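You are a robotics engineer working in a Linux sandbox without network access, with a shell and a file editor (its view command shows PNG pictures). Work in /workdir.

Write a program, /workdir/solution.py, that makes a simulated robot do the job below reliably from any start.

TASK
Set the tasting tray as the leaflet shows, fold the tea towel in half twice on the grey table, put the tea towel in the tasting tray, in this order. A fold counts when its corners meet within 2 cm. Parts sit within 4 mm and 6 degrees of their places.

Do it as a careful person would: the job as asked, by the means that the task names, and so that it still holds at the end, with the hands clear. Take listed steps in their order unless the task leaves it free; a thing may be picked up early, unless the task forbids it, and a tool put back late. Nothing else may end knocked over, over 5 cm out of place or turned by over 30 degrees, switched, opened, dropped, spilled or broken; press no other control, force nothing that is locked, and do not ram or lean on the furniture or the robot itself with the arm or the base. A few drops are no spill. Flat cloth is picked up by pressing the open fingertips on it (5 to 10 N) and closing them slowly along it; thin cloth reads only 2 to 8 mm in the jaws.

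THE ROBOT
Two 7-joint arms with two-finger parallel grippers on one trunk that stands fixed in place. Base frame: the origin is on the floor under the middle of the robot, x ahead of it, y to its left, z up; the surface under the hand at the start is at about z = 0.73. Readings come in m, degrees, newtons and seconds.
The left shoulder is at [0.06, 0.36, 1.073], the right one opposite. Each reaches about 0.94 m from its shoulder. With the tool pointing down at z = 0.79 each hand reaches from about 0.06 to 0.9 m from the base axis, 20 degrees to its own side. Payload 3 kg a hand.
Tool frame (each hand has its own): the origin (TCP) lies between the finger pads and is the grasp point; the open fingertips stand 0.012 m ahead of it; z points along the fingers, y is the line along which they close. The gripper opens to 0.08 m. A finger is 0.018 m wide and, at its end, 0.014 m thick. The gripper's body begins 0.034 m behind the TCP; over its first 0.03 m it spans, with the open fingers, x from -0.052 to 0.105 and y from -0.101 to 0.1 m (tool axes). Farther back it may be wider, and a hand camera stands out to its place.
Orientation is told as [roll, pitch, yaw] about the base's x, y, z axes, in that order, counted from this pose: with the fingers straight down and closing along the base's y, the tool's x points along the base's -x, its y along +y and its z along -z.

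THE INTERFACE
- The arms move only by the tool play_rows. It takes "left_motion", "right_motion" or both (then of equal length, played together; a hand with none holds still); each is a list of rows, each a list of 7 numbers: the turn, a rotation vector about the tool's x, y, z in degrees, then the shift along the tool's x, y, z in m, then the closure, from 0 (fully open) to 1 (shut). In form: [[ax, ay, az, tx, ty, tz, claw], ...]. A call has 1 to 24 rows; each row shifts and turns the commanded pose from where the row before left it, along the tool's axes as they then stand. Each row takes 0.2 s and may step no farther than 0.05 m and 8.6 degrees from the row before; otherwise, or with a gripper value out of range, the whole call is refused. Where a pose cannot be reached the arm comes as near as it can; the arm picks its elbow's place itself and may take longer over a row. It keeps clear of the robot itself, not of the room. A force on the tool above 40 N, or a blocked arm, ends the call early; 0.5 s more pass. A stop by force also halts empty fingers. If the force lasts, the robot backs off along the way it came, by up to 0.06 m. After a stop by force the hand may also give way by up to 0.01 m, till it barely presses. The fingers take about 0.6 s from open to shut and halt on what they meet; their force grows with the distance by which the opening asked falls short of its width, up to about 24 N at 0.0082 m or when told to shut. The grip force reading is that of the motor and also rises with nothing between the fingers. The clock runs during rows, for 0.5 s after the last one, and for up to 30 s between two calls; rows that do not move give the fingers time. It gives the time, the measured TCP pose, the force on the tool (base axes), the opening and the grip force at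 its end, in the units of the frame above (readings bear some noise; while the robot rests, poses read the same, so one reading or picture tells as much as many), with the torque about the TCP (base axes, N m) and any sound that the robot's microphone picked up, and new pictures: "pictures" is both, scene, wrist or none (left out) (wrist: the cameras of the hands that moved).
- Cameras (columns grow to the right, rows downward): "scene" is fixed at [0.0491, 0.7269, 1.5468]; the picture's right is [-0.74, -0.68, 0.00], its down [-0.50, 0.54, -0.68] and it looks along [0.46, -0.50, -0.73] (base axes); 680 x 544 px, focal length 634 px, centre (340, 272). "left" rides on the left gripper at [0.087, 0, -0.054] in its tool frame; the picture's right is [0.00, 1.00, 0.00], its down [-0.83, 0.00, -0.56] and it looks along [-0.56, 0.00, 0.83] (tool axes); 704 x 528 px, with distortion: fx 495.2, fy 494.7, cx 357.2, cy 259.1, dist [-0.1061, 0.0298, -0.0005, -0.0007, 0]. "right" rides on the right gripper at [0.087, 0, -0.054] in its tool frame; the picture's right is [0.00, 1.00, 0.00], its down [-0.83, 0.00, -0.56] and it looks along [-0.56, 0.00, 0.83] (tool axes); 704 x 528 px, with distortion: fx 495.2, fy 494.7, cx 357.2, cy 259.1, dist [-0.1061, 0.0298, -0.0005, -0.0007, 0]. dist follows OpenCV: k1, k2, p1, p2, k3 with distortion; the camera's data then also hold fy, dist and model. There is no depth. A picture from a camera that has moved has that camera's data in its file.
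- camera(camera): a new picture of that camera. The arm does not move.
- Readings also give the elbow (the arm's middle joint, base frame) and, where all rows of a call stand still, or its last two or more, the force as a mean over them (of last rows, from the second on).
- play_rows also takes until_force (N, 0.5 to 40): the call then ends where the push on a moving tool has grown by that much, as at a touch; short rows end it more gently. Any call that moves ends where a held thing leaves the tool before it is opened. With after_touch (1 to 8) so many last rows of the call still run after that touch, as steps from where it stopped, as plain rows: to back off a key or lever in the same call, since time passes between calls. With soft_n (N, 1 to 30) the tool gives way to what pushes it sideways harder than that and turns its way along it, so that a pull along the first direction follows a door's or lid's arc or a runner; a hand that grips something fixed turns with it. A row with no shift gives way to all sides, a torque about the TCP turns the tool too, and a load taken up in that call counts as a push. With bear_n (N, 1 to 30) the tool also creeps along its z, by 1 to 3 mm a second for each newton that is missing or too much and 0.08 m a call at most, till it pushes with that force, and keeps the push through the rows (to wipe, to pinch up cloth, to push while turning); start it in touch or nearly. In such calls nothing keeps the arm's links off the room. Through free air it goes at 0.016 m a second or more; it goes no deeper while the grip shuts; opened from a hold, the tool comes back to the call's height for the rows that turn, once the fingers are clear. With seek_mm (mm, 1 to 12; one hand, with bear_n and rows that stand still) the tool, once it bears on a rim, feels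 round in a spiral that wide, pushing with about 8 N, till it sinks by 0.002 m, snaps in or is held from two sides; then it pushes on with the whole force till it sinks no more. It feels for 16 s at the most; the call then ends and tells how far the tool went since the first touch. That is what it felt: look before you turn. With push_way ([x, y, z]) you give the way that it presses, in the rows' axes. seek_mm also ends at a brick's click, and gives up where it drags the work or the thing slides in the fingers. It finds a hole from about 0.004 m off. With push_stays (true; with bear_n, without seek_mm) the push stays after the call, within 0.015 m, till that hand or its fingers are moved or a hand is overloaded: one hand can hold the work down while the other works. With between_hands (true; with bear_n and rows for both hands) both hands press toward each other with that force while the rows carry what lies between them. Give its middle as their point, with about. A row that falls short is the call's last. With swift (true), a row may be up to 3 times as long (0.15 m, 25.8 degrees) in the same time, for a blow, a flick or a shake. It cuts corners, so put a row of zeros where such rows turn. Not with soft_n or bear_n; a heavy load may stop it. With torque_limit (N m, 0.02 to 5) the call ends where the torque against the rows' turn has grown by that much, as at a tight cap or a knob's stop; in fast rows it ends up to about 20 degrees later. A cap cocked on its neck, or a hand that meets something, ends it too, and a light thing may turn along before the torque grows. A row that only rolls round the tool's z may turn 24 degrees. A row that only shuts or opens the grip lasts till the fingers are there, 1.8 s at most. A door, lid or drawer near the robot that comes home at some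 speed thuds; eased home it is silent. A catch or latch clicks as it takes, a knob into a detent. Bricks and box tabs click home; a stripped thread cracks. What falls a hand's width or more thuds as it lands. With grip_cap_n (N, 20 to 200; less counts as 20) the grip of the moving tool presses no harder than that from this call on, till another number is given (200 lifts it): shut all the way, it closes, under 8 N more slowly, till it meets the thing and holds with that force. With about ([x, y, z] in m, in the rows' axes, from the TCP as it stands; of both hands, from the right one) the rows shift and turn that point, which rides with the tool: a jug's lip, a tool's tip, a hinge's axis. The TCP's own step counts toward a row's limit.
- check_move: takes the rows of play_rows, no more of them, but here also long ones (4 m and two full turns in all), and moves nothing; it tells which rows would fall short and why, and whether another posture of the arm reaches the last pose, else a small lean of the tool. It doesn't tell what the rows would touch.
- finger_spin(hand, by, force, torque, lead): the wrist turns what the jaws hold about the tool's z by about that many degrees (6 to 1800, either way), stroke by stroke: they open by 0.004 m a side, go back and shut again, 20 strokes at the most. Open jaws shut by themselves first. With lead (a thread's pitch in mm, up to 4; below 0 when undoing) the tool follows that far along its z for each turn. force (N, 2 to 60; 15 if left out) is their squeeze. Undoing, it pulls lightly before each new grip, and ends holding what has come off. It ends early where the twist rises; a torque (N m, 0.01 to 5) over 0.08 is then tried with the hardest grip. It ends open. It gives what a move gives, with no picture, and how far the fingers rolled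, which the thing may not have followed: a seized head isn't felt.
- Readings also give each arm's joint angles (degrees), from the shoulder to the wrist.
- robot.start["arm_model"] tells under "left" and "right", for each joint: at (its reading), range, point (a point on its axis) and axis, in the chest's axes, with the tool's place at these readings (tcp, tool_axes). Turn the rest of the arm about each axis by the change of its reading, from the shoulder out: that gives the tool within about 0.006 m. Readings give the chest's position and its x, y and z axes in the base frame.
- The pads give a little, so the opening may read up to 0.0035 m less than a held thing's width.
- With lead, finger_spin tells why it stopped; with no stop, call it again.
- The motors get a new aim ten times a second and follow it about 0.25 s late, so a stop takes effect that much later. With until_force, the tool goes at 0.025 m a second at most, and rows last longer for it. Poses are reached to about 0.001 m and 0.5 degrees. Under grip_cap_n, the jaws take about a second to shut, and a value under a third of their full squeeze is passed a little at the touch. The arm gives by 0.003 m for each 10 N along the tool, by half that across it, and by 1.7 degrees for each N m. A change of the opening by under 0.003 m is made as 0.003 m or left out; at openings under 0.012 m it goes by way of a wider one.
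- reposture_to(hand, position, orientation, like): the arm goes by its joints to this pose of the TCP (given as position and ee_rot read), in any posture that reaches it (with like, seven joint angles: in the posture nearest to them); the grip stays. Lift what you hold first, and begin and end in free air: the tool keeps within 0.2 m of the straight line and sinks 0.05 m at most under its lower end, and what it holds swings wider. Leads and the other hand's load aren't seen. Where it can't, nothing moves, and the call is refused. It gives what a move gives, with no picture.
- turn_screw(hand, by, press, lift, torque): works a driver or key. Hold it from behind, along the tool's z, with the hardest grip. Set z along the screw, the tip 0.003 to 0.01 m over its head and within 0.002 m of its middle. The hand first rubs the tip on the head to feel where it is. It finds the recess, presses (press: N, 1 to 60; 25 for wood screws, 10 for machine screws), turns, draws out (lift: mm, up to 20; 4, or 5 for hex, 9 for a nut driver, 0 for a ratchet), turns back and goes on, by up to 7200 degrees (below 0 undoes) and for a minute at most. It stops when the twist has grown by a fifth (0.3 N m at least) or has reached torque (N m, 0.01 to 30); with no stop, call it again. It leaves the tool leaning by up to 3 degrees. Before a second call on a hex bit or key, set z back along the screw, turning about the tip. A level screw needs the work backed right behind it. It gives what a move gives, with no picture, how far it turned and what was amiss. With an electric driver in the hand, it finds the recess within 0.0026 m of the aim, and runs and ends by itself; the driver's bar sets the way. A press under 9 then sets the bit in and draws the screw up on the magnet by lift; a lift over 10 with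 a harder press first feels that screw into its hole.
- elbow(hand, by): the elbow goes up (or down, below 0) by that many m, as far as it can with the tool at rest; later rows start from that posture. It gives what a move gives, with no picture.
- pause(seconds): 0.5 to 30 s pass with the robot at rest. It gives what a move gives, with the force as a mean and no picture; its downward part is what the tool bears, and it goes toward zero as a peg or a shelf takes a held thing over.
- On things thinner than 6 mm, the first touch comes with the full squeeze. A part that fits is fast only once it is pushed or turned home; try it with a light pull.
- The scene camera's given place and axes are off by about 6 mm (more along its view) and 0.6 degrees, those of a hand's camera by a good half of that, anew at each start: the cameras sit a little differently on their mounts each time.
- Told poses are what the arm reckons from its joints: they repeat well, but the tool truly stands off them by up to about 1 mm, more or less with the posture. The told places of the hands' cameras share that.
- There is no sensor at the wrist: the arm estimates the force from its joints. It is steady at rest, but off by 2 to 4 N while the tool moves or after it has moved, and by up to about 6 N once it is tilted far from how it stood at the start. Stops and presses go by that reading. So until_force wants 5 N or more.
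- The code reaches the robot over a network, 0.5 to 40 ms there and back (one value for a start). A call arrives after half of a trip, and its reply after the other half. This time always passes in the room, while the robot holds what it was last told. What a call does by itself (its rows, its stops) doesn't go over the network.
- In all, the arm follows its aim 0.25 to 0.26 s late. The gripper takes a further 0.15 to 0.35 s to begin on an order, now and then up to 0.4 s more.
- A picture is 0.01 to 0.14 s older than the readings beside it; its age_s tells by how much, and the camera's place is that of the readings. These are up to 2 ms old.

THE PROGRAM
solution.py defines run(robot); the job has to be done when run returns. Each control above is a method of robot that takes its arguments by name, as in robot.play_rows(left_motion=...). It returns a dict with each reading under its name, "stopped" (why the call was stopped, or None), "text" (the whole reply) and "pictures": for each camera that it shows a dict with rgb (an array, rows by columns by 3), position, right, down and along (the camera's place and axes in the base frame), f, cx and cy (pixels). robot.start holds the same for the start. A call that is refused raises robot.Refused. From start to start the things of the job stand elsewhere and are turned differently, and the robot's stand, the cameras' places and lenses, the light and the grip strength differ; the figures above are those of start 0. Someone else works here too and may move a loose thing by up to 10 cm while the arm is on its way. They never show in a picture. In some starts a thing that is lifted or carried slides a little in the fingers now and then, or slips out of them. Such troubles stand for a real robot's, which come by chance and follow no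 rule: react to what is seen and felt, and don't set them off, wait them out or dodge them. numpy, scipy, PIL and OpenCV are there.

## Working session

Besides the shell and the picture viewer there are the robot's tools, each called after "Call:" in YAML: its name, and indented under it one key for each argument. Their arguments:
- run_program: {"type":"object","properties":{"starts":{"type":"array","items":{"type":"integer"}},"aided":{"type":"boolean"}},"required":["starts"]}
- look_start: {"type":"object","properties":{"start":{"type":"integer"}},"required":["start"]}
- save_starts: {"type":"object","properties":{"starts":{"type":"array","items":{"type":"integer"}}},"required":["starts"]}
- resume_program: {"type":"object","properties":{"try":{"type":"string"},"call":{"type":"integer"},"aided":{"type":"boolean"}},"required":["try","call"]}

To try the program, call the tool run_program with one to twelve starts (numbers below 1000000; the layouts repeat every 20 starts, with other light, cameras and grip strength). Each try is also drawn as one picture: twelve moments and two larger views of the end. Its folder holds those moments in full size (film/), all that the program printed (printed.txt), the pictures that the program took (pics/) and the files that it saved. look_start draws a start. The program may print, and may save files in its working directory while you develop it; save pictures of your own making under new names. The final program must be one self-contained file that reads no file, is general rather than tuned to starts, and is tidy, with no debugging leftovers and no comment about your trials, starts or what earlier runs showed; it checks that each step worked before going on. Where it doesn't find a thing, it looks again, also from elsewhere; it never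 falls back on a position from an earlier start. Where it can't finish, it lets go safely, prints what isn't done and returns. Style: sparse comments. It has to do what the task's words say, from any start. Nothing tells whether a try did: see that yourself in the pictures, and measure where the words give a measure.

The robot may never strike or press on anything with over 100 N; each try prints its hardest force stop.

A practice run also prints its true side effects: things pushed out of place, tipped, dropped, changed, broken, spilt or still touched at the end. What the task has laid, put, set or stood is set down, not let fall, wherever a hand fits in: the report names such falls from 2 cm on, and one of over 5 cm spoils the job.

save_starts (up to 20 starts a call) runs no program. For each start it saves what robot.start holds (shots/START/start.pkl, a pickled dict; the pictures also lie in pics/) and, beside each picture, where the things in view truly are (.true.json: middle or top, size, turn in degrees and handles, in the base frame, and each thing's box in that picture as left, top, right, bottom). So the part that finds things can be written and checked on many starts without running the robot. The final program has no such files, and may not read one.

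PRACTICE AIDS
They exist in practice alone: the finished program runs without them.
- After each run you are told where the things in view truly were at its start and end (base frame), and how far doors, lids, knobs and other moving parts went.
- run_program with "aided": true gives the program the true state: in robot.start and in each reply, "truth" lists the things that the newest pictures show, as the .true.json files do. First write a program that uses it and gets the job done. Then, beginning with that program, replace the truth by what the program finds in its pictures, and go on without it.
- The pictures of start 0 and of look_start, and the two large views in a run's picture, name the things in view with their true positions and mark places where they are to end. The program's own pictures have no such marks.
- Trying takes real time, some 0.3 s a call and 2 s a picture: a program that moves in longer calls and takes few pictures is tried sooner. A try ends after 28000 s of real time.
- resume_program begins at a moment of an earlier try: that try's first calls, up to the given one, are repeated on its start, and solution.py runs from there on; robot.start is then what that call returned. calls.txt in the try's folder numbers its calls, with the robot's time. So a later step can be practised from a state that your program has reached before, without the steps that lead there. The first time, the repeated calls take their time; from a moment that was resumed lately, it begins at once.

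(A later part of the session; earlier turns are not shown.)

```bash
cd /workdir; cat src/50*.py; sed -n 1,290p src/60*.py
```

```text
# ---------------------------------------------------------------- seeing the towel

LONG, SHORT = 0.442, 0.293


def normal(v):
    return np.array([-v[1], v[0]])


def disc(radius):
    return cv2.getStructuringElement(cv2.MORPH_ELLIPSE, (2 * radius + 1,) * 2)


@dataclass
class Tip:
    point: np.ndarray
    inward: np.ndarray
    angle: float


class Cloth:
    """The towel's outline on a level plane, as one picture shows it."""

    def __init__(self, view, grid, tray, height=0.003):
        self.grid = grid
        rgb, valid = view.chart(grid, height)
        r, b = hues(blur(rgb, 1.0))
        grey = valid & (is_grey(r, b) > 0.5) & (rgb.mean(2) > 35)
        r, b = (v - (np.median(v[grey]) if grey.sum() > 2000 else 0) for v in (r, b))
        green = (-(r + b) / 2).astype(np.float32)
        local = tray.local(grid.points())
        allowed = valid & ~((local[..., 0] < 0.045) & (local[..., 1] < 0.125)) & (rgb.max(2) > 14)
        deep = allowed & (green > 0.15) & (r < -0.12) & (b < -0.05)
        deep = cv2.morphologyEx(deep.astype(np.uint8), cv2.MORPH_OPEN, disc(2))
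        beside = cv2.dilate(deep, disc(12))
        bare = grey & (beside == 0) & (np.abs(green) < 0.05)
        green -= cv2.blur(green * bare, (81, 81)) / (cv2.blur(bare.astype(np.float32), (81, 81)) + 0.01)
        # The pale stripes are only a little greener than the table.
        pale = allowed & (green > np.maximum(0.038, 0.45 * cv2.dilate(green * deep, disc(2)))) & (r < 0.05)
        mask = cv2.morphologyEx(pale.astype(np.uint8) & beside, cv2.MORPH_OPEN, disc(1))
        mask = cv2.morphologyEx(mask, cv2.MORPH_CLOSE, disc(7))
        contours = cv2.findContours(mask, cv2.RETR_EXTERNAL, cv2.CHAIN_APPROX_NONE)[0]
        contour = max(contours, key=cv2.contourArea, default=np.zeros((1, 1, 2), np.int32))
        self.mask = cv2.drawContours(np.zeros_like(mask), [contour], 0, 1, -1)
        self.area = self.mask.sum() * grid.cell ** 2
        self.middle = grid.xy(ndimage.center_of_mass(self.mask))
        self.outline = ndimage.gaussian_filter1d(grid.xy(contour[:, 0, ::-1]), 1.5, axis=0, mode="wrap")
        self.seen = grid.read(cv2.erode(np.pad(valid[1:-1, 1:-1], 1).astype(np.uint8), disc(3)), self.outline) > 0.5
        self.whole = self.seen.mean() > 0.985
        a, c = slopes(blur(np.log(rgb[..., 0] + 8), 1.0))
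        weave = (a + 1j * c) ** 4 / (a * a + c * c + 1e-6) ** 1.5 * cv2.erode(self.mask, disc(3))
        self.weave = [blur(v, 9) for v in (weave.real, weave.imag, np.abs(weave))]

    def covers(self, xy):
        return self.grid.read(self.mask, np.asarray(xy)) > 0.5

    def tips(self, arm):
        """The outline's convex corners, judged over so many cells."""
        points = self.outline
        before, after = (np.roll(points, n, 0) - points for n in (arm, -arm))
        before, after = (v / (np.linalg.norm(v, axis=1)[:, None] + 1e-9) for v in (before, after))
        angle = np.degrees(np.arccos(np.clip((before * after).sum(1), -1, 1)))
        angle[~self.covers(points + 0.006 * (before + after)) | ~self.seen] = 180
        sharp = (angle < 130) & (angle == ndimage.minimum_filter1d(angle, 61, mode="wrap"))
        return [Tip(points[k], unit(before[k] + after[k]), angle[k]) for k in np.nonzero(sharp)[0]]

    def farthest(self, origin):
        """The outline's tip that lies farthest from this point."""
        point = self.outline[np.linalg.norm(self.outline - origin[:2], axis=1).argmax()]
        ring = point + 0.055 * np.array([way(turn) for turn in range(0, 360, 3)])
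        inside = self.covers(ring)
        return Tip(point, unit((ring[inside] - point).sum(0) + 0.01 * (self.middle - point)), 360 * inside.mean())

    def deepest(self):
        return self.grid.xy(np.unravel_index(cv2.distanceTransform(self.mask, cv2.DIST_L2, 3).argmax(), self.mask.shape))

    def checks(self, points):
        """The way that the checks run at these points, as a fourfold angle in complex form."""
        real, imag, total = (self.grid.read(v, points) for v in self.weave)
        return (real + 1j * imag) / (total + 1e-3)

    def long_edge(self):
        """(ends, way into the towel) of the neatest long edge that lies on top, on the far side; the checks run with it."""
        best = (np.inf, None)
        for corner, end in permutations(self.tips(28) + self.tips(42), 2):
            along, length = unit(end.point - corner.point), dist(corner.point, end.point)
            side = np.sign(corner.inward @ normal(along)) * normal(along)
            if (70 < corner.angle < 128 and 0.35 < corner.inward @ along < 0.92 and end.inward @ along < -0.3
                    and side[0] < -0.6 and 0.78 * LONG < length < 1.06 * LONG):
                ways = self.checks(corner.point + 0.028 * side + np.arange(0.04, 0.27, 0.01)[:, None] * along)
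                first = ways[:5].mean()
                parallel = (first / complex(*along) ** 4).real / (abs(first) + 0.02)
                steady = (ways[11:].mean() * first.conjugate()).real / (abs(first) + 0.1)
                flaws = abs(length - LONG) / 0.02 + sum(max(0, tip.angle - 98) for tip in (corner, end)) / 15
                note("   edge", (corner.point * 1e3).round(), (end.point * 1e3).round(), round(steady, 2), round(parallel, 2), round(flaws, 2))
                free = not self.covers(corner.point - 0.009 * side + np.arange(0.03, 0.075, 0.01)[:, None] * along).any()
                if parallel > 0.4 and steady > 0.25:
                    best = min(best, (flaws - 3 * free - 10 * steady - 5 * parallel, ((corner.point, end.point), side)), key=lambda e: e[0])
        return best[1]

    def side(self, start, end):
        """The outline near the start of this side, as a line (point, direction)."""
        along = unit(end - start)
        run, off = (self.outline - start) @ along, (self.outline - start) @ normal(along)
        step = np.roll(self.outline, 5, 0) - np.roll(self.outline, -5, 0)
        near = (run > 0.012) & (run < 0.08) & (np.abs(off) < 0.03) & self.seen
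        near &= np.abs(step @ along) > 2 * np.abs(step @ normal(along))
        if near.sum() < 15:
            return None
        middle = np.median(self.outline[near], axis=0)
        if np.ptp(run[near]) < 0.04:
            return middle, along
        line = cv2.fitLine((self.outline[near] * 1e3).astype(np.float32), cv2.DIST_L1, 0, 0.01, 0.01).ravel()
        return line[2:] / 1e3, line[:2].astype(float)

    def corner(self, guess, first, second):
        """Where the two sides meet that run from about here in these directions, or None."""
        for _ in range(2):
            lines = [self.side(guess, guess + direction) for direction in (first, second)]
            if not all(lines) or abs(lines[0][1] @ normal(lines[1][1])) < 0.5:
                return None
            (p, u), (q, v) = lines
            guess = p + u * ((q - p) @ normal(v)) / (u @ normal(v))
        return guess

    def corners(self):
        """Near left, far left, far right and near right, taking the outline for a rectangle."""
        box = cv2.boxPoints(cv2.minAreaRect((self.outline * 1e3).astype(np.float32))).astype(float) / 1e3
        middle = box.mean(0)
        box = sorted(box, key=lambda p: -heading(p - middle))
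        box = [self.outline[((self.outline - middle) @ (unit(box[k] - box[k - 1]) + unit(box[k] - box[k - 3]))).argmax()]
               for k in range(4)]
        fitted = [self.corner(box[k], box[k - 1] - box[k], box[k - 3] - box[k]) for k in range(4)]
        return np.array([rough if fine is None else fine for rough, fine in zip(box, fitted)])

    def raggedness(self, corners):
        """How far the outline and the figure of these corners part."""
        figure = np.concatenate([np.linspace(corners[k - 1], corners[k], 150) for k in range(4)])
        gaps = np.linalg.norm(figure[:, None] - self.outline[::2], axis=2)
        return float(max(gaps.min(0).max(), gaps.min(1).max()))


# ---------------------------------------------------------------- folding the towel

# Axes to lean the hand about: any, the one that keeps both fingertips equally high, and the pinched ridge.
ANY, LEVEL, RIDGE = tuple(range(0, 360, 30)), (90, 270), (0, 180)
FACING = {"left": -90.0, "right": 90.0}


@dataclass
class Grip:
    xy: np.ndarray
    yaw: float
    opening: float = 0.05
    still: tuple = (0.0, 0.0)
    dip: float = 0.0   # degrees by which the moving finger stands lower
    pitch: float = 0.0


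def sides(corners):
    """Lengths of the left, far, right and near side."""
    return np.linalg.norm(np.roll(corners, -1, 0) - corners, axis=1)


def diagonals(corners):
    return np.linalg.norm(corners[:2] - corners[2:], axis=1)


def bisector(corners, k):
    return unit(unit(corners[k - 1] - corners[k]) + unit(corners[k - 3] - corners[k]))


def crease(corners):
    """(middle, heading, length) of the line that best folds the far corners onto the near ones."""
    spans = corners[1:3] - corners[::3]
    offset = (corners[0] + corners[1] - corners[2] - corners[3]) / 2
    turns = heading(offset) + np.arange(-10, 10, 0.1)
    turn = min(turns, key=lambda t: (offset @ way(t + 90)) ** 2 + np.mean((spans @ way(t)) ** 2))
    return corners.mean(0), turn, np.linalg.norm(offset)


def abreast(y, gap, places):
    """Points for both hands, side by side, at each (x, height)."""
    return {hand: [at(np.array([x, y]) + gap / 2 * OUTWARD[hand], z) for x, z in places] for hand in HANDS}


class TowelFolder:
    def __init__(self, bench):
        self.bench, self.arms = bench, bench.arms
        self.folds = 0
        self.tips_tried = 0
        self.misses = 0
        self.spreads = 0
        self.turns = 0
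        self.turned = False
        self.pulls = 0
        self.length = LONG
        self.lined_up = False
        self.place = bench.tray.spot(0.13, 0.5)

    # The free part of the table: from its near edge to the leaflet, and leftwards from the tray.
    @property
    def near(self):
        edge = self.bench.near_edge
        return edge[0] + edge[1] * (self.right + 0.3) if edge else self.bench.tray.row[0] - 0.093

    @property
    def far(self):
        feet = [self.bench.leaflet_x(self.right + y) for y in (0.05, 0.45)] if self.bench.leaflet else []
        return min(feet + [self.near + 0.42])

    @property
    def right(self):
        return max(self.bench.tray.spot(ahead, 0.105)[1] for ahead in (-0.04, 0.32))

    @property
    def lane(self):
        return float(np.clip(0.52, self.near + 0.17, self.far - 0.17))

    @property
    def flat_place(self):
        return np.array([self.near + np.clip(0.63 - self.near, 0.16, 0.17), self.centre_line(0.35)])

    def centre_line(self, room):
        """Where both arms work easily on something that needs this much room from the tray."""
        return max(self.right + room, np.interp(self.near, (0.25, 0.47), (-0.02, 0.08)))

    def posture(self, hand, point, yaw, bearings=ANY, pitch=0.0):
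        """(cost, axes) with the least lean that the arm needs here, about one of these axes."""
        body = hand_points(0.05)
        body = body[body[:, 2] < -0.03]
        best = (np.inf, None)
        for lean in range(0, 41 if bearings == LEVEL else 76, 5):
            if lean / 40 > best[0]:
                break
            for bearing in bearings if lean else (0,):
                axes = Rotation.from_rotvec(np.radians(lean) * np.r_[way(yaw + bearing), 0]).as_matrix() @ tool(yaw, pitch)
                effort = strain(hand, point, axes)
                cost = lean / (15 if bearings == LEVEL else 40) + effort ** 2 + 10 * max(0.0, effort - 0.7)
                if cost < best[0]:
                    points = body @ axes.T + point
                    over = points[points[:, 0] > self.near - 0.01, 2].min(initial=2) - TABLE
                    cost += 10 * ramp(min(self.bench.room(points), over), 0.01, -0.01)
                    best = min(best, (cost, axes), key=lambda b: b[0])
        return best

    def yaw(self, hand):
        return heading(self.arms.axes(hand)[:, 1]) - 90

    def holding(self, hand):
        return self.arms.opening[hand] == 0 and 0.0008 < self.arms.width(hand) < 0.025

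    def lead(self, paths, yaws, step=0.03, bearings=ANY, pitch=0.0):
        """Carry the towel along straight legs."""
        poses = {hand: [] for hand in paths}
        last = {hand: self.arms.point(hand) for hand in paths}
        for goals in zip(*paths.values()):
            count = int(max(np.linalg.norm(goal - last[hand]) for hand, goal in zip(paths, goals)) / 0.15) + 1
            for hand, goal in zip(paths, goals):
                points = np.linspace(last[hand], goal, count + 1)[1:]
                poses[hand] += [(p, self.posture(hand, p, yaws[hand], bearings, pitch)[1]) for p in points]
                last[hand] = goal
        self.carry(poses, step)

    def carry(self, poses, step):
        stopped = self.arms.follow(poses, step)
        if stopped or not all(map(self.holding, poses)):
            raise Trouble(f"the towel was not carried through ({stopped})")
        if any(np.linalg.norm(self.arms.point(hand) - path[-1][0]) > 0.02 for hand, path in poses.items()):
            raise Trouble("a hand fell short with the towel")

    def press(self, hands, depth):
        """Feel down for the cloth and press on it; a stop ends the press of both hands, so both touch first."""
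        arms = self.arms
        for hand in hands:
            if not arms.move(hand, at(arms.point(hand), 0.004), step=0.004, until_force=8):
                raise Trouble("the fingers did not reach the towel")
        arms.shift(hands, -depth * UP)
        note("   press", [(round((arms.point(h)[2] - TABLE) * 1e3, 1), round(arms.force(h)[2])) for h in hands])

    def work_fingers(self, openings, still):
        """Open or shut slowly while pressing; a stop by force halts the fingers, so go on after it."""
        if still is None:
            self.arms.grip_each(dict.fromkeys(openings, 0.018))
        for _ in range(3 if still else 0):
            stroke = max(abs(self.arms.width(hand) - opening) for hand, opening in openings.items())
            if stroke < 0.012 or not self.arms.grip_each(openings, int(stroke / 0.0037), still):
                break
            note("  halted", [self.arms.width(h) for h in openings])
        self.arms.grip_each(openings)

    def bite(self, depth, still):
        """Press, shut the fingers and lift a little; still tells for each hand which finger keeps its place."""
        arms, hands = self.arms, list(still)
        self.press(hands, max(depth, min(0.0025 + 0.0012 * self.misses, 0.005)))
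        self.work_fingers(dict.fromkeys(hands, 0.0), still if np.any(list(still.values())) else None)
        if all(map(self.holding, hands)):
            arms.shift(hands, 0.02 * UP, 0.005)
        note("  pinched", [arms.width(h) for h in hands])
        if not all(map(self.holding, hands)):
            self.misses += 1
            self.let_go(hands)
            raise Trouble("the towel is not in the fingers")
        self.misses = 0

    def hover(self, grips, pile=0.025):
        """Bring the fingers just over the cloth; pile is how high it may lie there."""
        for hand, grip in grips.items():
            self.arms.opening[hand] = grip.opening
            axes = self.posture(hand, at(grip.xy, 0.013), grip.yaw, LEVEL, grip.pitch)[1]
            axes = Rotation.from_rotvec(np.r_[normal(grip.still), 0] * -grip.dip, degrees=True).as_matrix() @ axes
            self.bench.travel(hand, at(grip.xy, pile + 0.05), axes, step=0.048)
            self.arms.move(hand, at(grip.xy, pile + 0.015), axes, 0.02)

    def pinch(self, grips, pile=0.025, depth=0.0025):
        self.hover(grips, pile)
        self.bite(depth, {hand: grip.still for hand, grip in grips.items()})

    def tip_grip(self, hand, tip):
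        """Across a narrow tip, else along one of its edges."""
        self.tips_tried += 1
        xy = tip.point + 0.02 * tip.inward
        turns = (0, 180) if tip.angle < 65 and self.tips_tried % 3 else (45, 135, -45, -135)
        yaw = min((wrap(heading(tip.inward) + turn) for turn in turns),
                  key=lambda y: self.posture(hand, at(xy, 0.013), y, LEVEL)[0] + abs(y - FACING[hand] / 2) / 200)
        note("  tip", hand, (tip.point * 1e3).round(), round(tip.angle), round(yaw))
        return {hand: Grip(xy, yaw)}

    def lift_off(self, hands):
        self.arms.follow({h: [(p, self.posture(h, p, self.yaw(h))[1])] for h in hands for p in [self.arms.point(h) + 0.07 * UP]}, 0.02)

    def let_go(self, hands):
        self.arms.grip(hands, 0.045)
        self.lift_off(hands)

    def cloth_at(self, hand, xy, distance, yaw=0.0):
        view = self.bench.look_at(hand, at(xy + 0.11 * distance * way(yaw)), distance, yaw)
        return Cloth(view, Grid.around(xy, 0.42, 0.001), self.bench.tray)

    def look(self):
        """The whole towel, with both hands clear of it."""
        bench = self.bench
        elsewhere = [bench.tray.spot(*spot) for spot in ((0.13, 0.5), (0.18, 0.05), (0.2, 0.75), (0.0, 0.3), (0.35, 0.3))]
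        for xy in [self.place] + elsewhere:
            for distance in ((0.52, 0.46, 0.34)[self.folds], 0.56, 0.62):
                hand, other = HANDS if xy[1] > self.right + 0.03 else HANDS[::-1]
                if dist(self.arms.point(other), PARK[other]) > 0.02:
                    bench.park(other)
                cloth = self.cloth_at(hand, xy, distance)
                if cloth.area < 0.004:
                    break
                self.place = xy = cloth.middle
                if cloth.whole or distance > 0.6:
                    return cloth
        raise Trouble("the towel was not found")

    def fetch(self, cloth):
        """Bring the towel over from the tray's side."""
        self.bench.park("left")
        self.pinch({"right": Grip(cloth.deepest(), 90.0, 0.04)}, 0.06)
        above = at((self.lane, self.right + 0.3), 0.45)
        self.lead({"right": [at(self.arms.point("right"), 0.45), above, at(above, 0.07)]}, FACING)
        self.let_go(["right"])
        self.place = above[:2]

    def trail(self, height):
        """Let the towel hang from the left hand and draw it over the table's edge; the tip of its tail is then a corner."""
        start = np.array([self.near, max(self.right + 0.14, -0.12)])
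        held = self.arms.point("left")
        self.lead({"left": [at(held, 0.25), at((held[:2] + start) / 2, 0.48), at(start - [0.05, 0], 0.48), at(start - [0.05, 0], height - 0.06)]}, FACING, 0.04)
        self.arms.wait(0.5)
        rec(self, "hang")
        path = ((0.1, 0.02, height - 0.03), (0.32, 0.08, height), (0.31, 0.25, 0.75 * height), (0.29, 0.44, 0.06))
        self.lead({"left": [at(start + [x, y], z) for x, y, z in path]}, FACING, 0.03)
        self.place = start + [0.2, 0.26]
        return self.arms.point("left")

    def open_out(self, cloth):
        """Get hold of two opposite corners and lay the towel down as two triangles."""
        arms = self.arms
        if self.posture("left", at(cloth.deepest(), 0.013), -90, LEVEL)[0] > 4:
            return self.fetch(cloth)
        tip = cloth.farthest(cloth.middle + [0.05, 0])
        first = cloth.deepest() if self.folds else tip.point + 0.06 * tip.inward
        self.pinch({"left": Grip(first, min(heading(tip.inward), wrap(heading(tip.inward) + 180), key=lambda y: abs(y + 45)))}, 0.04)
        self.folds = self.spreads = self.turns = 0
        end = self.trail(0.27)
        for least in (0.39, 0.37, 0.3):
            self.let_go(["left"])
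            tail = self.look().farthest(end)
            rec(self, "tail", tail=tail.point, length=dist(tail.point, end), angle=tail.angle)
            self.pinch(self.tip_grip("left", tail), 0.035)
            end = self.trail(0.36)
            tail = self.cloth_at("right", self.place - [0.04, 0.18], 0.46, 20).farthest(end)
            rec(self, "tail", tail=tail.point, length=dist(tail.point, end), angle=tail.angle)
            if dist(tail.point, end) > least:
                break
            self.bench.park("right")
        else:
            raise Trouble("the towel does not hang out")
        self.pinch(self.tip_grip("right", tail), 0.035)
        gap = dist(*map(arms.point, HANDS))
        y, end = self.centre_line(0.37), np.clip(0.36, self.near + 0.05, self.far - 0.29)
        self.lead({hand: [arms.point(hand) + 0.08 * UP] for hand in HANDS}, {hand: self.yaw(hand) for hand in HANDS})
        self.lead(abreast(y - 0.03, gap, [(self.lane, 0.35)]), FACING)
        gap = self.tauten(V['span'])
        rec(self, "diagonal", gap=gap)
        gap -= 0.008 + 0.3 * max(0.0, gap - LONG)
        self.lead(abreast(y, gap, [(self.far - 0.03, 0.32)] + self.downhill(end, 0.025)), FACING)
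        self.let_go(HANDS)
        self.place = np.array([end + 0.12, y])

    def downhill(self, end, height):
        """From before the leaflet towards the robot, gently at first so that the tail trails."""
        return [(end + (self.far - 0.03 - end) * run, height + (0.27 - height) * drop)
                for run, drop in ((1, 1), (0.68, 0.8), (0.38, 0.54), (0.14, 0.24), (0, 0))]

    def over_edge(self, y, gap, hang, yaws, end, height, pitch=0.0):
        """Let the cloth down in front of the table and draw it over the edge, so that its tail cannot tuck under."""
        self.lead(abreast(y, gap, [(self.near - 0.035, hang + 0.05)]), yaws, 0.03, RIDGE, pitch)
        self.arms.wait(0.5)
        reach = hang - 0.06
        places = [(-0.03, reach), (0.5 * reach, max(0.6 * reach, height + 0.03)), (reach, height + 0.018), (end, height)]
        self.lead(abreast(y, gap, [(self.near + x, z) for x, z in places]), yaws, 0.02, RIDGE, pitch)

    def edge_grip(self, cloth, tip, along, side):
        """At this end of a long edge, which runs along from it with the towel on that side."""
        ring = cloth.outline[np.abs(np.linalg.norm(cloth.outline - tip, axis=1) - 0.058) < 0.002]
        border = unit(ring[(ring @ side).argmax()] - tip) if len(ring) else side
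        tip = tip + 0.004 * self.misses * along
        if border @ along < 0.45:
```

```bash
cd /workdir; sed -n 291,600p src/60*.py
```

```text
            return Grip(tip + V['sp'][0] * along + V['sp'][1] * side, heading(along), V['sp'][2])
        return Grip(tip + 0.025 * unit(along + border), heading(along), 0.045)

    def tauten(self, longest, force=6):
        """Draw the hands apart until the towel between them is straight; returns their gap."""
        arms = self.arms
        line = arms.point("left") - arms.point("right")
        arms.shift(["left"], unit(line) * (longest - np.linalg.norm(line)), 0.005, until_force=force)
        note("  span", round(np.linalg.norm(line), 3), round(dist(*map(arms.point, HANDS)), 3), [arms.width(h) for h in HANDS])
        return dist(*map(arms.point, HANDS))

    def hang_out(self, side, end, height):
        """Lift the held long edge towards that side, let the towel hang and draw it onto the table; returns (y, gap)."""
        arms = self.arms
        gap, y = dist(*map(arms.point, HANDS)), self.flat_place[1]
        self.pulls, self.place = 0, self.flat_place
        self.lead({hand: [arms.point(hand) + np.r_[0.05 * side, 0.12]] for hand in HANDS}, {hand: self.yaw(hand) for hand in HANDS})
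        self.lead(abreast(y, gap, [(self.lane, 0.34)]), FACING)
        gap = self.tauten(LONG - 0.02) - 0.008
        rec(self, "hung")
        self.over_edge(y, gap, SHORT, FACING, end, height)
        return y, gap

    def spread(self, cloth, ends, side):
        """Hang the towel from its far long edge and lay it flat, the same face up."""
        self.spreads, self.turned = self.spreads + 1, False
        right, left = sorted(ends, key=lambda p: p[1])
        along = unit(left - right)
        grips = {"left": self.edge_grip(cloth, left, -along, side), "right": self.edge_grip(cloth, right, along, side)}
        self.pinch(grips)
        rec(self, "edge", grips={h: [g.xy, g.yaw, g.opening] for h, g in grips.items()})
        end = self.flat_place[0] - self.near + 0.105
        y, gap = self.hang_out(side, end, 0.045)
        # A step back on the way down turns the pinched border outward; opening under pressure then undoes the pinch.
        self.lead(abreast(y, gap, [(self.near + end - x, z) for x, z in ((0, 0.034), (0.008, 0.019), (0, 0.019))]), FACING, 0.008, LEVEL)
        rec(self, "laid")
        self.press(HANDS, 0.002)
        self.work_fingers(dict.fromkeys(HANDS, V['sp'][2]), dict.fromkeys(HANDS, (-1.0, 0.0)))
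        self.lift_off(HANDS)

    def turn_over(self, corners):
        """Hang the towel from its near corners, so that the far side falls open, and lay it flat, the other face up."""
        arms, grips = self.arms, {}
        for hand, k, other in (("left", 0, 3), ("right", 3, 0)):
            along = unit(corners[other] - corners[k])
            inward = normal(along) * np.sign(normal(along)[0])
            inside = max(0.015, self.near + 0.015 - corners[k][0]) + 0.003 * self.misses
            grips[hand] = Grip(corners[k] + (V['ti'] + 0.004 * self.misses) * along + inside * inward, heading(along))
        self.pinch(grips)
        self.turns, self.turned = self.turns + 1, True
        y, gap = self.hang_out(inward, 0.265, 0.035)
        self.lead(abreast(y, gap, [(self.near + 0.275, 0.022)]), FACING, 0.008, LEVEL)
        # The nearer finger sweeps the held border outward.
        arms.grip_each(dict.fromkeys(HANDS, 0.025), 4, dict.fromkeys(HANDS, (1.0, 0.0)))
        arms.follow({h: [(arms.point(h) + [x, 0, -0.005], arms.axes(h)) for x in (0, 0.06)] for h in HANDS}, 0.008)
        self.lift_off(HANDS)

    def draw_apart(self, corners, moves):
        """Press on two corners and move each by so much; that takes out pleats, waves and shear."""
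        arms = self.arms
        self.pulls += 1
        ends = dict(zip(HANDS, sorted(moves, key=(1, 0, 3, 2).index)))
        spots = {hand: corners[k] + 0.036 * bisector(corners, k) for hand, k in ends.items()}
        grips = {hand: Grip(spots[hand], FACING[hand], 0.01) for hand in sorted(HANDS, key=lambda h: spots[h][0])}
        if dist(*spots.values()) < SHORT:
            nearer = next(iter(grips))
            grips[nearer] = Grip(spots[nearer], FACING[nearer] / 2, 0.01, pitch=-15)
        self.hover(grips)
        self.press(HANDS, 0.003)
        arms.follow({h: [(arms.point(h) + np.r_[moves[k], 0], arms.axes(h))] for h, k in ends.items()}, 0.0025, bear_n=12)
        rec(self, "pulled", moves=list(moves.values()))
        note("  pulled", {k: (m * 1e3).round() for k, m in moves.items()}, [arms.force(h) for h in HANDS])
        self.lift_off(HANDS)
        self.bench.step_aside("right")

    def stretch(self, corners, k):
        """Draw the side that follows this corner to its full length."""
        start, end, beyond, before = np.roll(corners, -k, 0)
        along, pull = unit(beyond - before), (SHORT, LONG)[k % 2] - dist(start, end) + 0.01
        back = np.clip((pull + (start + end - before - beyond) @ along) / 2, 0, pull)
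        self.draw_apart(corners, {k: -back * along, (k + 1) % 4: (pull - back) * along})

    def square_up(self, corners):
        """Draw out the shorter diagonal, and bring the towel to its place with it."""
        lengths, middle = diagonals(corners), corners.mean(0)
        k = lengths.argmin()
        pull = unit(corners[k] - middle) * (np.ptp(lengths) / 4 + 0.004)
        shift = np.clip(self.flat_place - middle, -0.03, 0.03)
        self.draw_apart(corners, {k: shift + pull, k + 2: shift - pull})

    def slide(self, hand, xy, yaw, goals):
        """Press the open fingers on the cloth and slide it through these (xy, yaw)."""
        arms = self.arms
        arms.opening[hand] = 0.08
        self.bench.travel(hand, at(xy, 0.07), tool(yaw), step=0.048)
        arms.move(hand, at(xy, 0.035), tool(yaw), 0.02)
        self.press([hand], 0.001)
        height = arms.point(hand)[2] - TABLE
        arms.follow({hand: [(at(p, height), tool(turned)) for p, turned in goals]}, 0.012)
        note("   slid", arms.force(hand))
        arms.shift([hand], 0.07 * UP, 0.02)

    def draw(self, y, gap, places, step=0.02):
        """Carry the fold through each (x from the table's edge, height, lean), leaning as nearly so as the arms allow."""
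        poses = {hand: [] for hand in HANDS}
        for x, height, wish in places:
            points = {hand: path[0] for hand, path in abreast(y, gap, [(self.near + x, height)]).items()}

            def axes(hand, lean):
                return Rotation.from_euler("y", lean, degrees=True).as_matrix() @ tool(FACING[hand])

            def cost(lean):
                return abs(lean - wish) / 100 + 20 * ramp(max(strain(h, points[h], axes(h, lean)) for h in HANDS), 0.7, 3)

            lean = min(range(-20, 60), key=cost)
            for hand in HANDS:
                poses[hand].append((points[hand], axes(hand, lean)))
        self.carry(poses, step)

    def fold_lengthwise(self, corners):
        """Pinch a ridge between the near and the far half, let both hang, and lay them down one on the other."""
        arms, half = self.arms, SHORT / 2
        opening, inset, lean, off = V["fold1"]
        middle, turn, length = crease(corners)
        middle = middle + off * way(turn - 90)
        self.pinch({hand: Grip(middle - (length / 2 - inset) * way(yaw), yaw, opening)
                    for hand, yaw in (("left", turn - 180), ("right", turn))}, 0.02, 0.004)
        rec(self, "held")
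        self.folds = 1
        gap, y = dist(*map(arms.point, HANDS)) + 0.001, self.centre_line(V["y1"])
        self.draw(middle[1], gap, [(middle[0] - self.near, half + 0.045, 0)])
        rec(self, "hung")
        self.draw(y, gap, [(-0.04, half + 0.045, 0), (-0.04, half - 0.035, lean)], 0.03)
        self.draw(y, gap, [(0.03, half * 0.58, lean), (half * 0.62, 0.08, lean), (half - 0.015, 0.08, lean)])
        self.draw(y, gap, [(half + 0.025, 0.06, 0.8 * lean), (half + 0.045, 0.04, 0.58 * lean)], 0.01)
        rec(self, "laid")
        self.place = np.array([self.near + 0.045 + half / 2, y])
        arms.grip(HANDS, 0.03)
        arms.shift(HANDS, np.array([0.025, 0, 0]), 0.005)
        arms.shift(HANDS, 0.05 * UP, 0.02)

    def beyond_end(self, xy):
        return xy[1] - np.polyval(self.bench.left_end[::-1], xy[0])

    def overhang(self, corners):
        """How far the strip stands out over the table's end; it droops there, so go by its other end."""
        left, right = corners[:2].mean(0), corners[2:].mean(0)
        if self.beyond_end(left) < -0.01:
            self.length = dist(left, right)
        return self.beyond_end(right + self.length * unit(left - right))

    def push_out(self, corners):
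        """Slide the strip by its leading end until it stands out a little over the table's end."""
        along = unit(corners[0] + corners[1] - corners[2] - corners[3])
        xy, shift = corners[:2].mean(0) - 0.06 * along, V["over"] - self.overhang(corners)
        if shift < 0:
            xy, shift = corners[2:].mean(0) + 0.06 * along, shift - 0.05
        self.slide("left", xy, heading(along) - 180, [(xy + shift * along, heading(along) - 180)])
        self.place = corners.mean(0) + shift * along

    def fold_across(self, corners):
        """Take the strip's overhanging end flat between the fingers and turn it over onto the other end."""
        arms = self.arms
        along = unit(corners[0] + corners[1] - corners[2] - corners[3])
        edge = corners[0] - V["inset"] * normal(along)
        start = edge + (0.0145 - self.beyond_end(edge)) * along
        length = self.length - 2 * (self.overhang(corners) - 0.0145) - V["short"]

        def pose(run, height, roll):
            # The upper half is laid a little askew; drawing the packet into the tray shifts it back.
            askew = max(run, 0) / length * V["hedge"]
            return at(start - run * along + askew * normal(along), height), spin(heading(along) - 90) @ tool(0, 0, roll)

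        arms.untangle("left")
        arms.opening["left"] = 0.07
        for poses, step in (([pose(-0.06, 0.2, -40), pose(-0.07, 0.005, -80)], 0.04), ([pose(0.0035, 0.005, -80)], 0.02)):
            if arms.follow({"left": poses}, step) or np.linalg.norm(arms.point("left") - poses[-1][0]) > 0.006:
                raise Trouble("the hand did not reach the table's end")
        arms.opening["left"] = 0.02
        arms.move("left", *pose(0, 0.005, -80))
        arms.grip(["left"], 0.0)
        rec(self, "clamped")
        for leg in V["path"]:
            self.carry({"left": [pose(share * length, height, roll) for share, height, roll in leg]}, 0.018)
        self.folds, self.lined_up, self.place = 2, False, (corners[:2].mean(0) + 3 * corners[2:].mean(0)) / 4
        arms.grip(["left"], 0.036)
        arms.follow({"left": [pose(length + 0.03, 0.045, 35), pose(length + 0.05, 0.1, 35)]}, 0.008)

    def line_up(self, corners):
        """Slide the packet beside the tray, with its first fold towards the tray."""
        tray, middle = self.bench.tray, corners.mean(0)
        facing = heading(corners[1] + corners[2] - corners[0] - corners[3]) + 90 * (not self.lined_up)
        self.place, self.lined_up = tray.spot(0.17, 0.24), True
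        self.bench.park("left")
        self.slide("right", middle, facing, [((middle + self.place) / 2 + [0, 0.02], tray.yaw), (self.place, tray.yaw)])

    def put_in_tray(self, corners):
        """Take the packet by its last fold and draw it over the tray's side."""
        arms, tray = self.arms, self.bench.tray
        onward = unit(corners[2] + corners[3] - corners[0] - corners[1])
        self.bench.park("left")
        opening, inside, dip, depth, share = V["put"]
        xy = corners[3] + share * (corners[2] - corners[3]) + (opening / 2 - inside) * onward
        self.pinch({"right": Grip(xy, heading(onward) + 90, opening, -onward, dip)}, depth=depth)
        rec(self, "held"); V.get("pic") and arms.look("right")
        self.place = tray.spot(0.185, 0)
        path = [at(tray.spot(0.182 + (share - 0.5) * LONG / 2, left), height) for left, height in V["over_wall"]]
        self.lead({"right": path}, {"right": tray.yaw}, 0.015)
        arms.grip(["right"], 0.025)
        arms.shift(["right"], np.r_[0.012 * way(tray.yaw - 90), 0.006], 0.006)
        arms.shift(["right"], 0.07 * UP, 0.02)

    def is_rectangle(self, cloth, corners, width, length, slack, ragged):
        turn = heading(corners[0] + corners[1] - corners[2] - corners[3]) - 90
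        return (cloth.whole and abs(turn) < 20 and cloth.raggedness(corners) < ragged
                and np.abs(sides(corners) - [width, length] * 2).max() < slack)

    def flatten(self, cloth, corners):
        """Every corner is pressed flat by a spread, so spread, turn over and spread again before folding."""
        lack = [SHORT, LONG] * 2 - sides(corners)
        neat = self.is_rectangle(cloth, corners, SHORT, LONG, 0.025, 0.025)
        if neat and self.turns and self.turned:
            self.spread(cloth, corners[1:3], normal(unit(corners[1] - corners[2])))
        elif neat and self.turns:
            self.folds = 0
            if lack.max() > 0.007 and self.pulls < 3:
                self.stretch(corners, lack.argmax())
            elif (np.ptp(diagonals(corners)) > 0.007 or dist(corners.mean(0), self.flat_place) > 0.025) and self.pulls < 6:
                self.square_up(corners)
            else:
                self.fold_lengthwise(corners)
        elif (self.spreads and self.turns < 5 and cloth.whole and cloth.area > 0.09
              and abs(lack[3]) < 0.07 and abs(heading(corners[0] - corners[3]) - 90) < 25):
            self.folds = 0
            self.turn_over(corners)
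        elif not self.folds and self.spreads < 3 and cloth.area > 0.055 and (edge := cloth.long_edge()):
            self.spread(cloth, *edge)
        else:
            self.open_out(cloth)

    def step(self):
        """Look, and do what the towel's shape calls for; returns whether it lies folded in the tray."""
        cloth = self.look()
        corners = cloth.corners()
        note("LOOK", self.folds, "s%dt%d" % (self.spreads, self.turns), "area %.4f" % cloth.area, cloth.whole, (sides(corners) * 1e3).round(), (diagonals(corners) * 1e3).round(), "rag %.0f" % (cloth.raggedness(corners) * 1e3), spy(self, False))
        rec(self, "look", False, corners=corners, folds=self.folds, area=cloth.area, rag=cloth.raggedness(corners))
        if self.folds == 2 and self.bench.tray.gap(cloth.middle) < -0.05:
            return True
        if self.folds == 2 and self.lined_up and self.is_rectangle(cloth, corners, LONG / 2, SHORT / 2, 0.05, 0.04):
            if self.bench.tray.gap(corners).min() > 0.04:
                self.put_in_tray(corners)
            else:
                self.line_up(corners)
        elif self.folds == 2 and self.is_rectangle(cloth, corners, SHORT / 2, LONG / 2, 0.05, 0.04):
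            self.line_up(corners)
        elif self.folds == 1 and self.is_rectangle(cloth, corners, SHORT / 2, LONG, 0.04, 0.04):
            if not self.bench.left_end:
                self.bench.find_table_end(self.near + 0.2)
            if abs(self.overhang(corners) - V['over']) > 0.005:
                self.push_out(corners)
            else:
                self.fold_across(corners)
        else:
            self.flatten(cloth, corners)
        return False

    def recover(self):
        """Lower what is held onto the table and get the hands clear."""
        arms = self.arms
        held = [hand for hand in HANDS if self.holding(hand)]
        for hand in HANDS:
            if hand not in held:
                if arms.point(hand)[2] < TABLE + 0.1:
                    self.let_go([hand])
                arms.move(hand, arms.point(hand) + np.r_[0.12 * OUTWARD[hand], 0.05])
        if held:
            middle = np.mean([arms.point(hand) for hand in held], axis=0)
            self.place = np.array([self.lane, np.clip(middle[1], self.right + 0.27, self.right + 0.45)])
            if middle[2] > TABLE + 0.1 or middle[0] < self.near + 0.1:
                places = {hand: arms.point(hand)[:2] + self.place - middle[:2] for hand in held}
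                for height in (max(middle[2] - TABLE, 0.3), 0.06):
                    arms.follow({h: [(p, self.posture(h, p, self.yaw(h))[1])] for h in held for p in [at(places[h], height)]}, 0.03)
            self.let_go(held)
        for hand in HANDS:
            arms.untangle(hand)

    def run(self):
        for _ in range(40):
            try:
                if self.step():
                    return
            except Trouble as trouble:
                note("TROUBLE", trouble)
                self.recover()
        raise Trouble("the towel could not be folded")
```

```bash
cd /workdir; cat lg sh dev/pics.py; sed -n 210,232p runs/141_start35/trace.txt | cut -c1-230; ls runs/141_start35/pics | tail -12; grep -n "" runs/141_start35/log.txt | tail -30 | cut -c1-200 | head -20
```

```text
#!/bin/bash
# lg RUN [pattern]: towel part of the logs
cd /workdir; for d in runs/${1}_start*; do echo "== $d"; sed -n '/TRAYDONE/,$p' $d/log.txt | grep -E "${2:-LOOK|TROUBLE|GAVE|span|halted}" | cut -c6-190 | sed 's/area //; s/True //; s/\. / /g; s/\.\]/]/g; s/ o[01]\...//'; grep -c TROUBLE <(sed '/TRAYDONE/,$d' $d/log.txt); done
#!/bin/bash
# sh RUN [count] [pattern]: the last pictures of a run
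cd /workdir; python3 - "$@" <<'P'
import cv2,glob,numpy as np,sys
n=int(sys.argv[2]) if len(sys.argv)>2 else 8
fs=sorted(glob.glob(f'/workdir/runs/{sys.argv[1]}/pics/*{sys.argv[3] if len(sys.argv)>3 else ""}.png'),key=lambda f:int(f.split('/')[-1].split('_')[0]))[-n:]
print([f.split('/')[-1][:-4] for f in fs])
ims=[cv2.resize(cv2.imread(f),(400,310)) for f in fs]
while len(ims)%4: ims.append(ims[0]*0)
cv2.imwrite('/workdir/view/a.png',np.vstack([np.hstack(ims[i:i+4]) for i in range(0,len(ims),4)]))
P
import sys; sys.path.insert(0,'/workdir/dev')
from load import *
# pics.py scale cols run@n,n,... (scene pictures are cropped round the table)
scale,cols=float(sys.argv[1]),int(sys.argv[2]); out=[];names=[]
for a in sys.argv[3:]:
    run,ks=a.split('@'); d=f'/workdir/runs/{run}'
    fs=[f for f in sorted(os.listdir(d+'/pics'),key=lambda f:int(f.split('_')[0])) if f.endswith('.png') and not f.startswith('000')]
    ns=[int(l.split()[0][1:]) for l in open(d+'/trace.txt') if ' camera {' in l]
    F=dict(zip(ns,fs[-len(ns):]))
    for k in ks.split(','):
        f=F[int(k)]; im=cv2.imread(d+'/pics/'+f)
        if 'scene' in f: im=cv2.resize(im[60:420,100:580],(704,528),interpolation=cv2.INTER_CUBIC)
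        out.append(im); names.append(f'{run}@{k}')
mont(out,'/workdir/view/a.png',cols,scale,names)
#210 246.8 play_rows L[24 [ -76.8  -63.4 -391.7] c1.00] p[0.521  0.0082 1.1528] r[ -0.1   0.  -89.6] f[-0.1  0.2  1.2] w0.0063 g14 {} 
#211 250.5 play_rows L[16 [-127.9 -155.9  212.5] c1.00] p[ 0.3655 -0.1204  0.9406] r[ -0.1   0.1 -90. ] f[ 0.   0.3 -0.2] w0.0063 g14 {} 
#212 251.5 pause {'seconds': 0.5} 
#213 251.5 camera {'camera': 'scene'} 
#214 256.9 play_rows L[24 [299.8 351.8  43.5] c1.00] p[0.7208 0.178  0.8973] r[  0.2   0.  -90. ] f[-0.3 -1.3 -0.3] w0.0063 g14 {} 
#215 258.6 play_rows L[6 [142.5 -15.  106.9] c1.00] p[0.7058 0.3191 0.7897] r[  0.2  -0.1 -90. ] f[-1.6  0.5  0.1] w0.0063 g14 {} 
#216 259.7 play_rows L[1 [0. 0. 0.] c0.44] p[0.7058 0.3199 0.79  ] r[  0.2  -0.1 -90. ] f[-0.5  0.4  0. ] w0.0451 g0 {} 
#217 261.0 play_rows L[4 [ -0.1   0.2 -70. ] c0.44] p[0.7062 0.3205 0.8596] r[  0.2   0.  -90. ] f[-0.4  0.3  0.5] w0.0451 g0 {} 
#218 264.1 play_rows L[12 [ -20.6 -185.2 -283. ] c0.00] p[0.6119 0.1394 1.156 ] r[ 0.1 20.4  0.3] f[-0.6  0.  -0.1] w0.0799 g0 {} 
#219 264.1 camera {'camera': 'left'} 
#220 266.7 play_rows L[4 [-29.6 151.5 -27.3] c0.00] p[0.6473 0.2917 1.1738] r[-0.3  9.9 -0.3] f[ 0.3 -1.5  0.1] w0.0799 g0 {} 
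#221 266.7 camera {'camera': 'left'} 
#222 266.7 camera {'camera': 'scene'} 
#223 270.1 play_rows L[11 [-337.1   76.4  220.7] c0.38] p[0.9389 0.3851 1.0698] r[  1.5 -28.3  11.1] f[1.7 1.  0.8] w0.0500 g0 {}  left hand out of reach, approached as far as the arm can: row 7 (row 7: the arm is stretched; short
#224 271.2 play_rows L[4 [-25.4 146.8  17.5] c0.38] p[0.9373 0.4421 1.0689] r[  1.4 -28.4  11. ] f[1.4 0.8 1.5] w0.0500 g0 {}  left hand out of reach, approached as far as the arm can: row 2 (row 2: the arm is stretched; short by 
#225 272.0 play_rows L[5 [-48.3 -47.7  79. ] c0.38] p[0.9391 0.4403 1.068 ] r[  1.6 -28.9  10.8] f[ 1.  -0.1  0.7] w0.0500 g0 {}  left hand out of reach, approached as far as the arm can: row 1 (row 1: the arm is stretched; short 
#226 273.2 play_rows L[4 [-43.8 118.7 -29.6] c0.38] p[0.9369 0.4501 1.0717] r[  1.6 -29.   10.8] f[ 2.3 -1.  -0.4] w0.0500 g0 {}  left hand out of reach, approached as far as the arm can: row 1 (row 1: the arm is stretched; short 
#227 274.5 play_rows R[4 [  -0.2 -119.8  -50.4] c0.00] p[ 0.4203 -0.5403  1.1494] r[ 0.3  0.  -0.1] f[-2.   0.8  0.2] w0.0799 g0 {} 
#228 275.8 play_rows R[4 [  0.4 120.1  49.8] c0.00] p[ 0.42   -0.4201  1.0998] r[ 0.1  0.1 -0.2] f[-1.8 -0.6 -1. ] w0.0799 g0 {} 
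#229 278.1 play_rows L[5 [ 199.2  -46.7 -109.5] c0.00] p[0.7194 0.3751 1.1241] r[-0.1  5.   0.1] f[0.7 0.2 0.6] w0.0799 g0 {} 
#230 278.1 camera {'camera': 'left'} 
#231 279.7 play_rows L[3 [-32.7 129.5   3.5] c0.00] p[0.7523 0.5056 1.1199] r[-0.1 -4.8 -0.2] f[1.2 0.3 0.4] w0.0799 g0 {} 
#232 279.7 camera {'camera': 'left'} 
250_left.json
250_left.png
253_left.json
253_left.png
254_scene.json
254_scene.png
262_left.json
262_left.png
264_left.json
264_left.png
276_left.json
276_left.png
134: 727  582 #521 TROUBLE the left hand did not arrive (None)
135: 734  588 #527 TROUBLE the left hand did not arrive (None)
136: 741  594 #533 TROUBLE the left hand did not arrive (None)
137: 750  600 #539 TROUBLE the left hand did not arrive (None)
138: 757  605 #545 TROUBLE the left hand did not arrive (None)
139: 764  611 #551 TROUBLE the left hand did not arrive (None)
140: 771  616 #557 TROUBLE the left hand did not arrive (None)
141: 778  622 #563 TROUBLE the left hand did not arrive (None)
142: 785  628 #569 TROUBLE the left hand did not arrive (None)
143: 792  633 #575 TROUBLE the left hand did not arrive (None)
144: 799  639 #581 TROUBLE the left hand did not arrive (None)
145: 806  645 #587 TROUBLE the left hand did not arrive (None)
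146: 813  650 #593 TROUBLE the left hand did not arrive (None)
147: 820  656 #599 TROUBLE the left hand did not arrive (None)
148: 827  662 #605 TROUBLE the left hand did not arrive (None)
149: 834  667 #611 TROUBLE the left hand did not arrive (None)
150: 841  673 #617 TROUBLE the left hand did not arrive (None)
151: 848  678 #623 TROUBLE the left hand did not arrive (None)
152: 855  684 #629 TROUBLE the left hand did not arrive (None)
153: 862  690 #635 TROUBLE the left hand did not arrive (None)
```

```bash
cd /workdir; python3 dev/pics.py 0.55 3 141_start35@213,219,221,222,230,232
```

```text
(no output)
```

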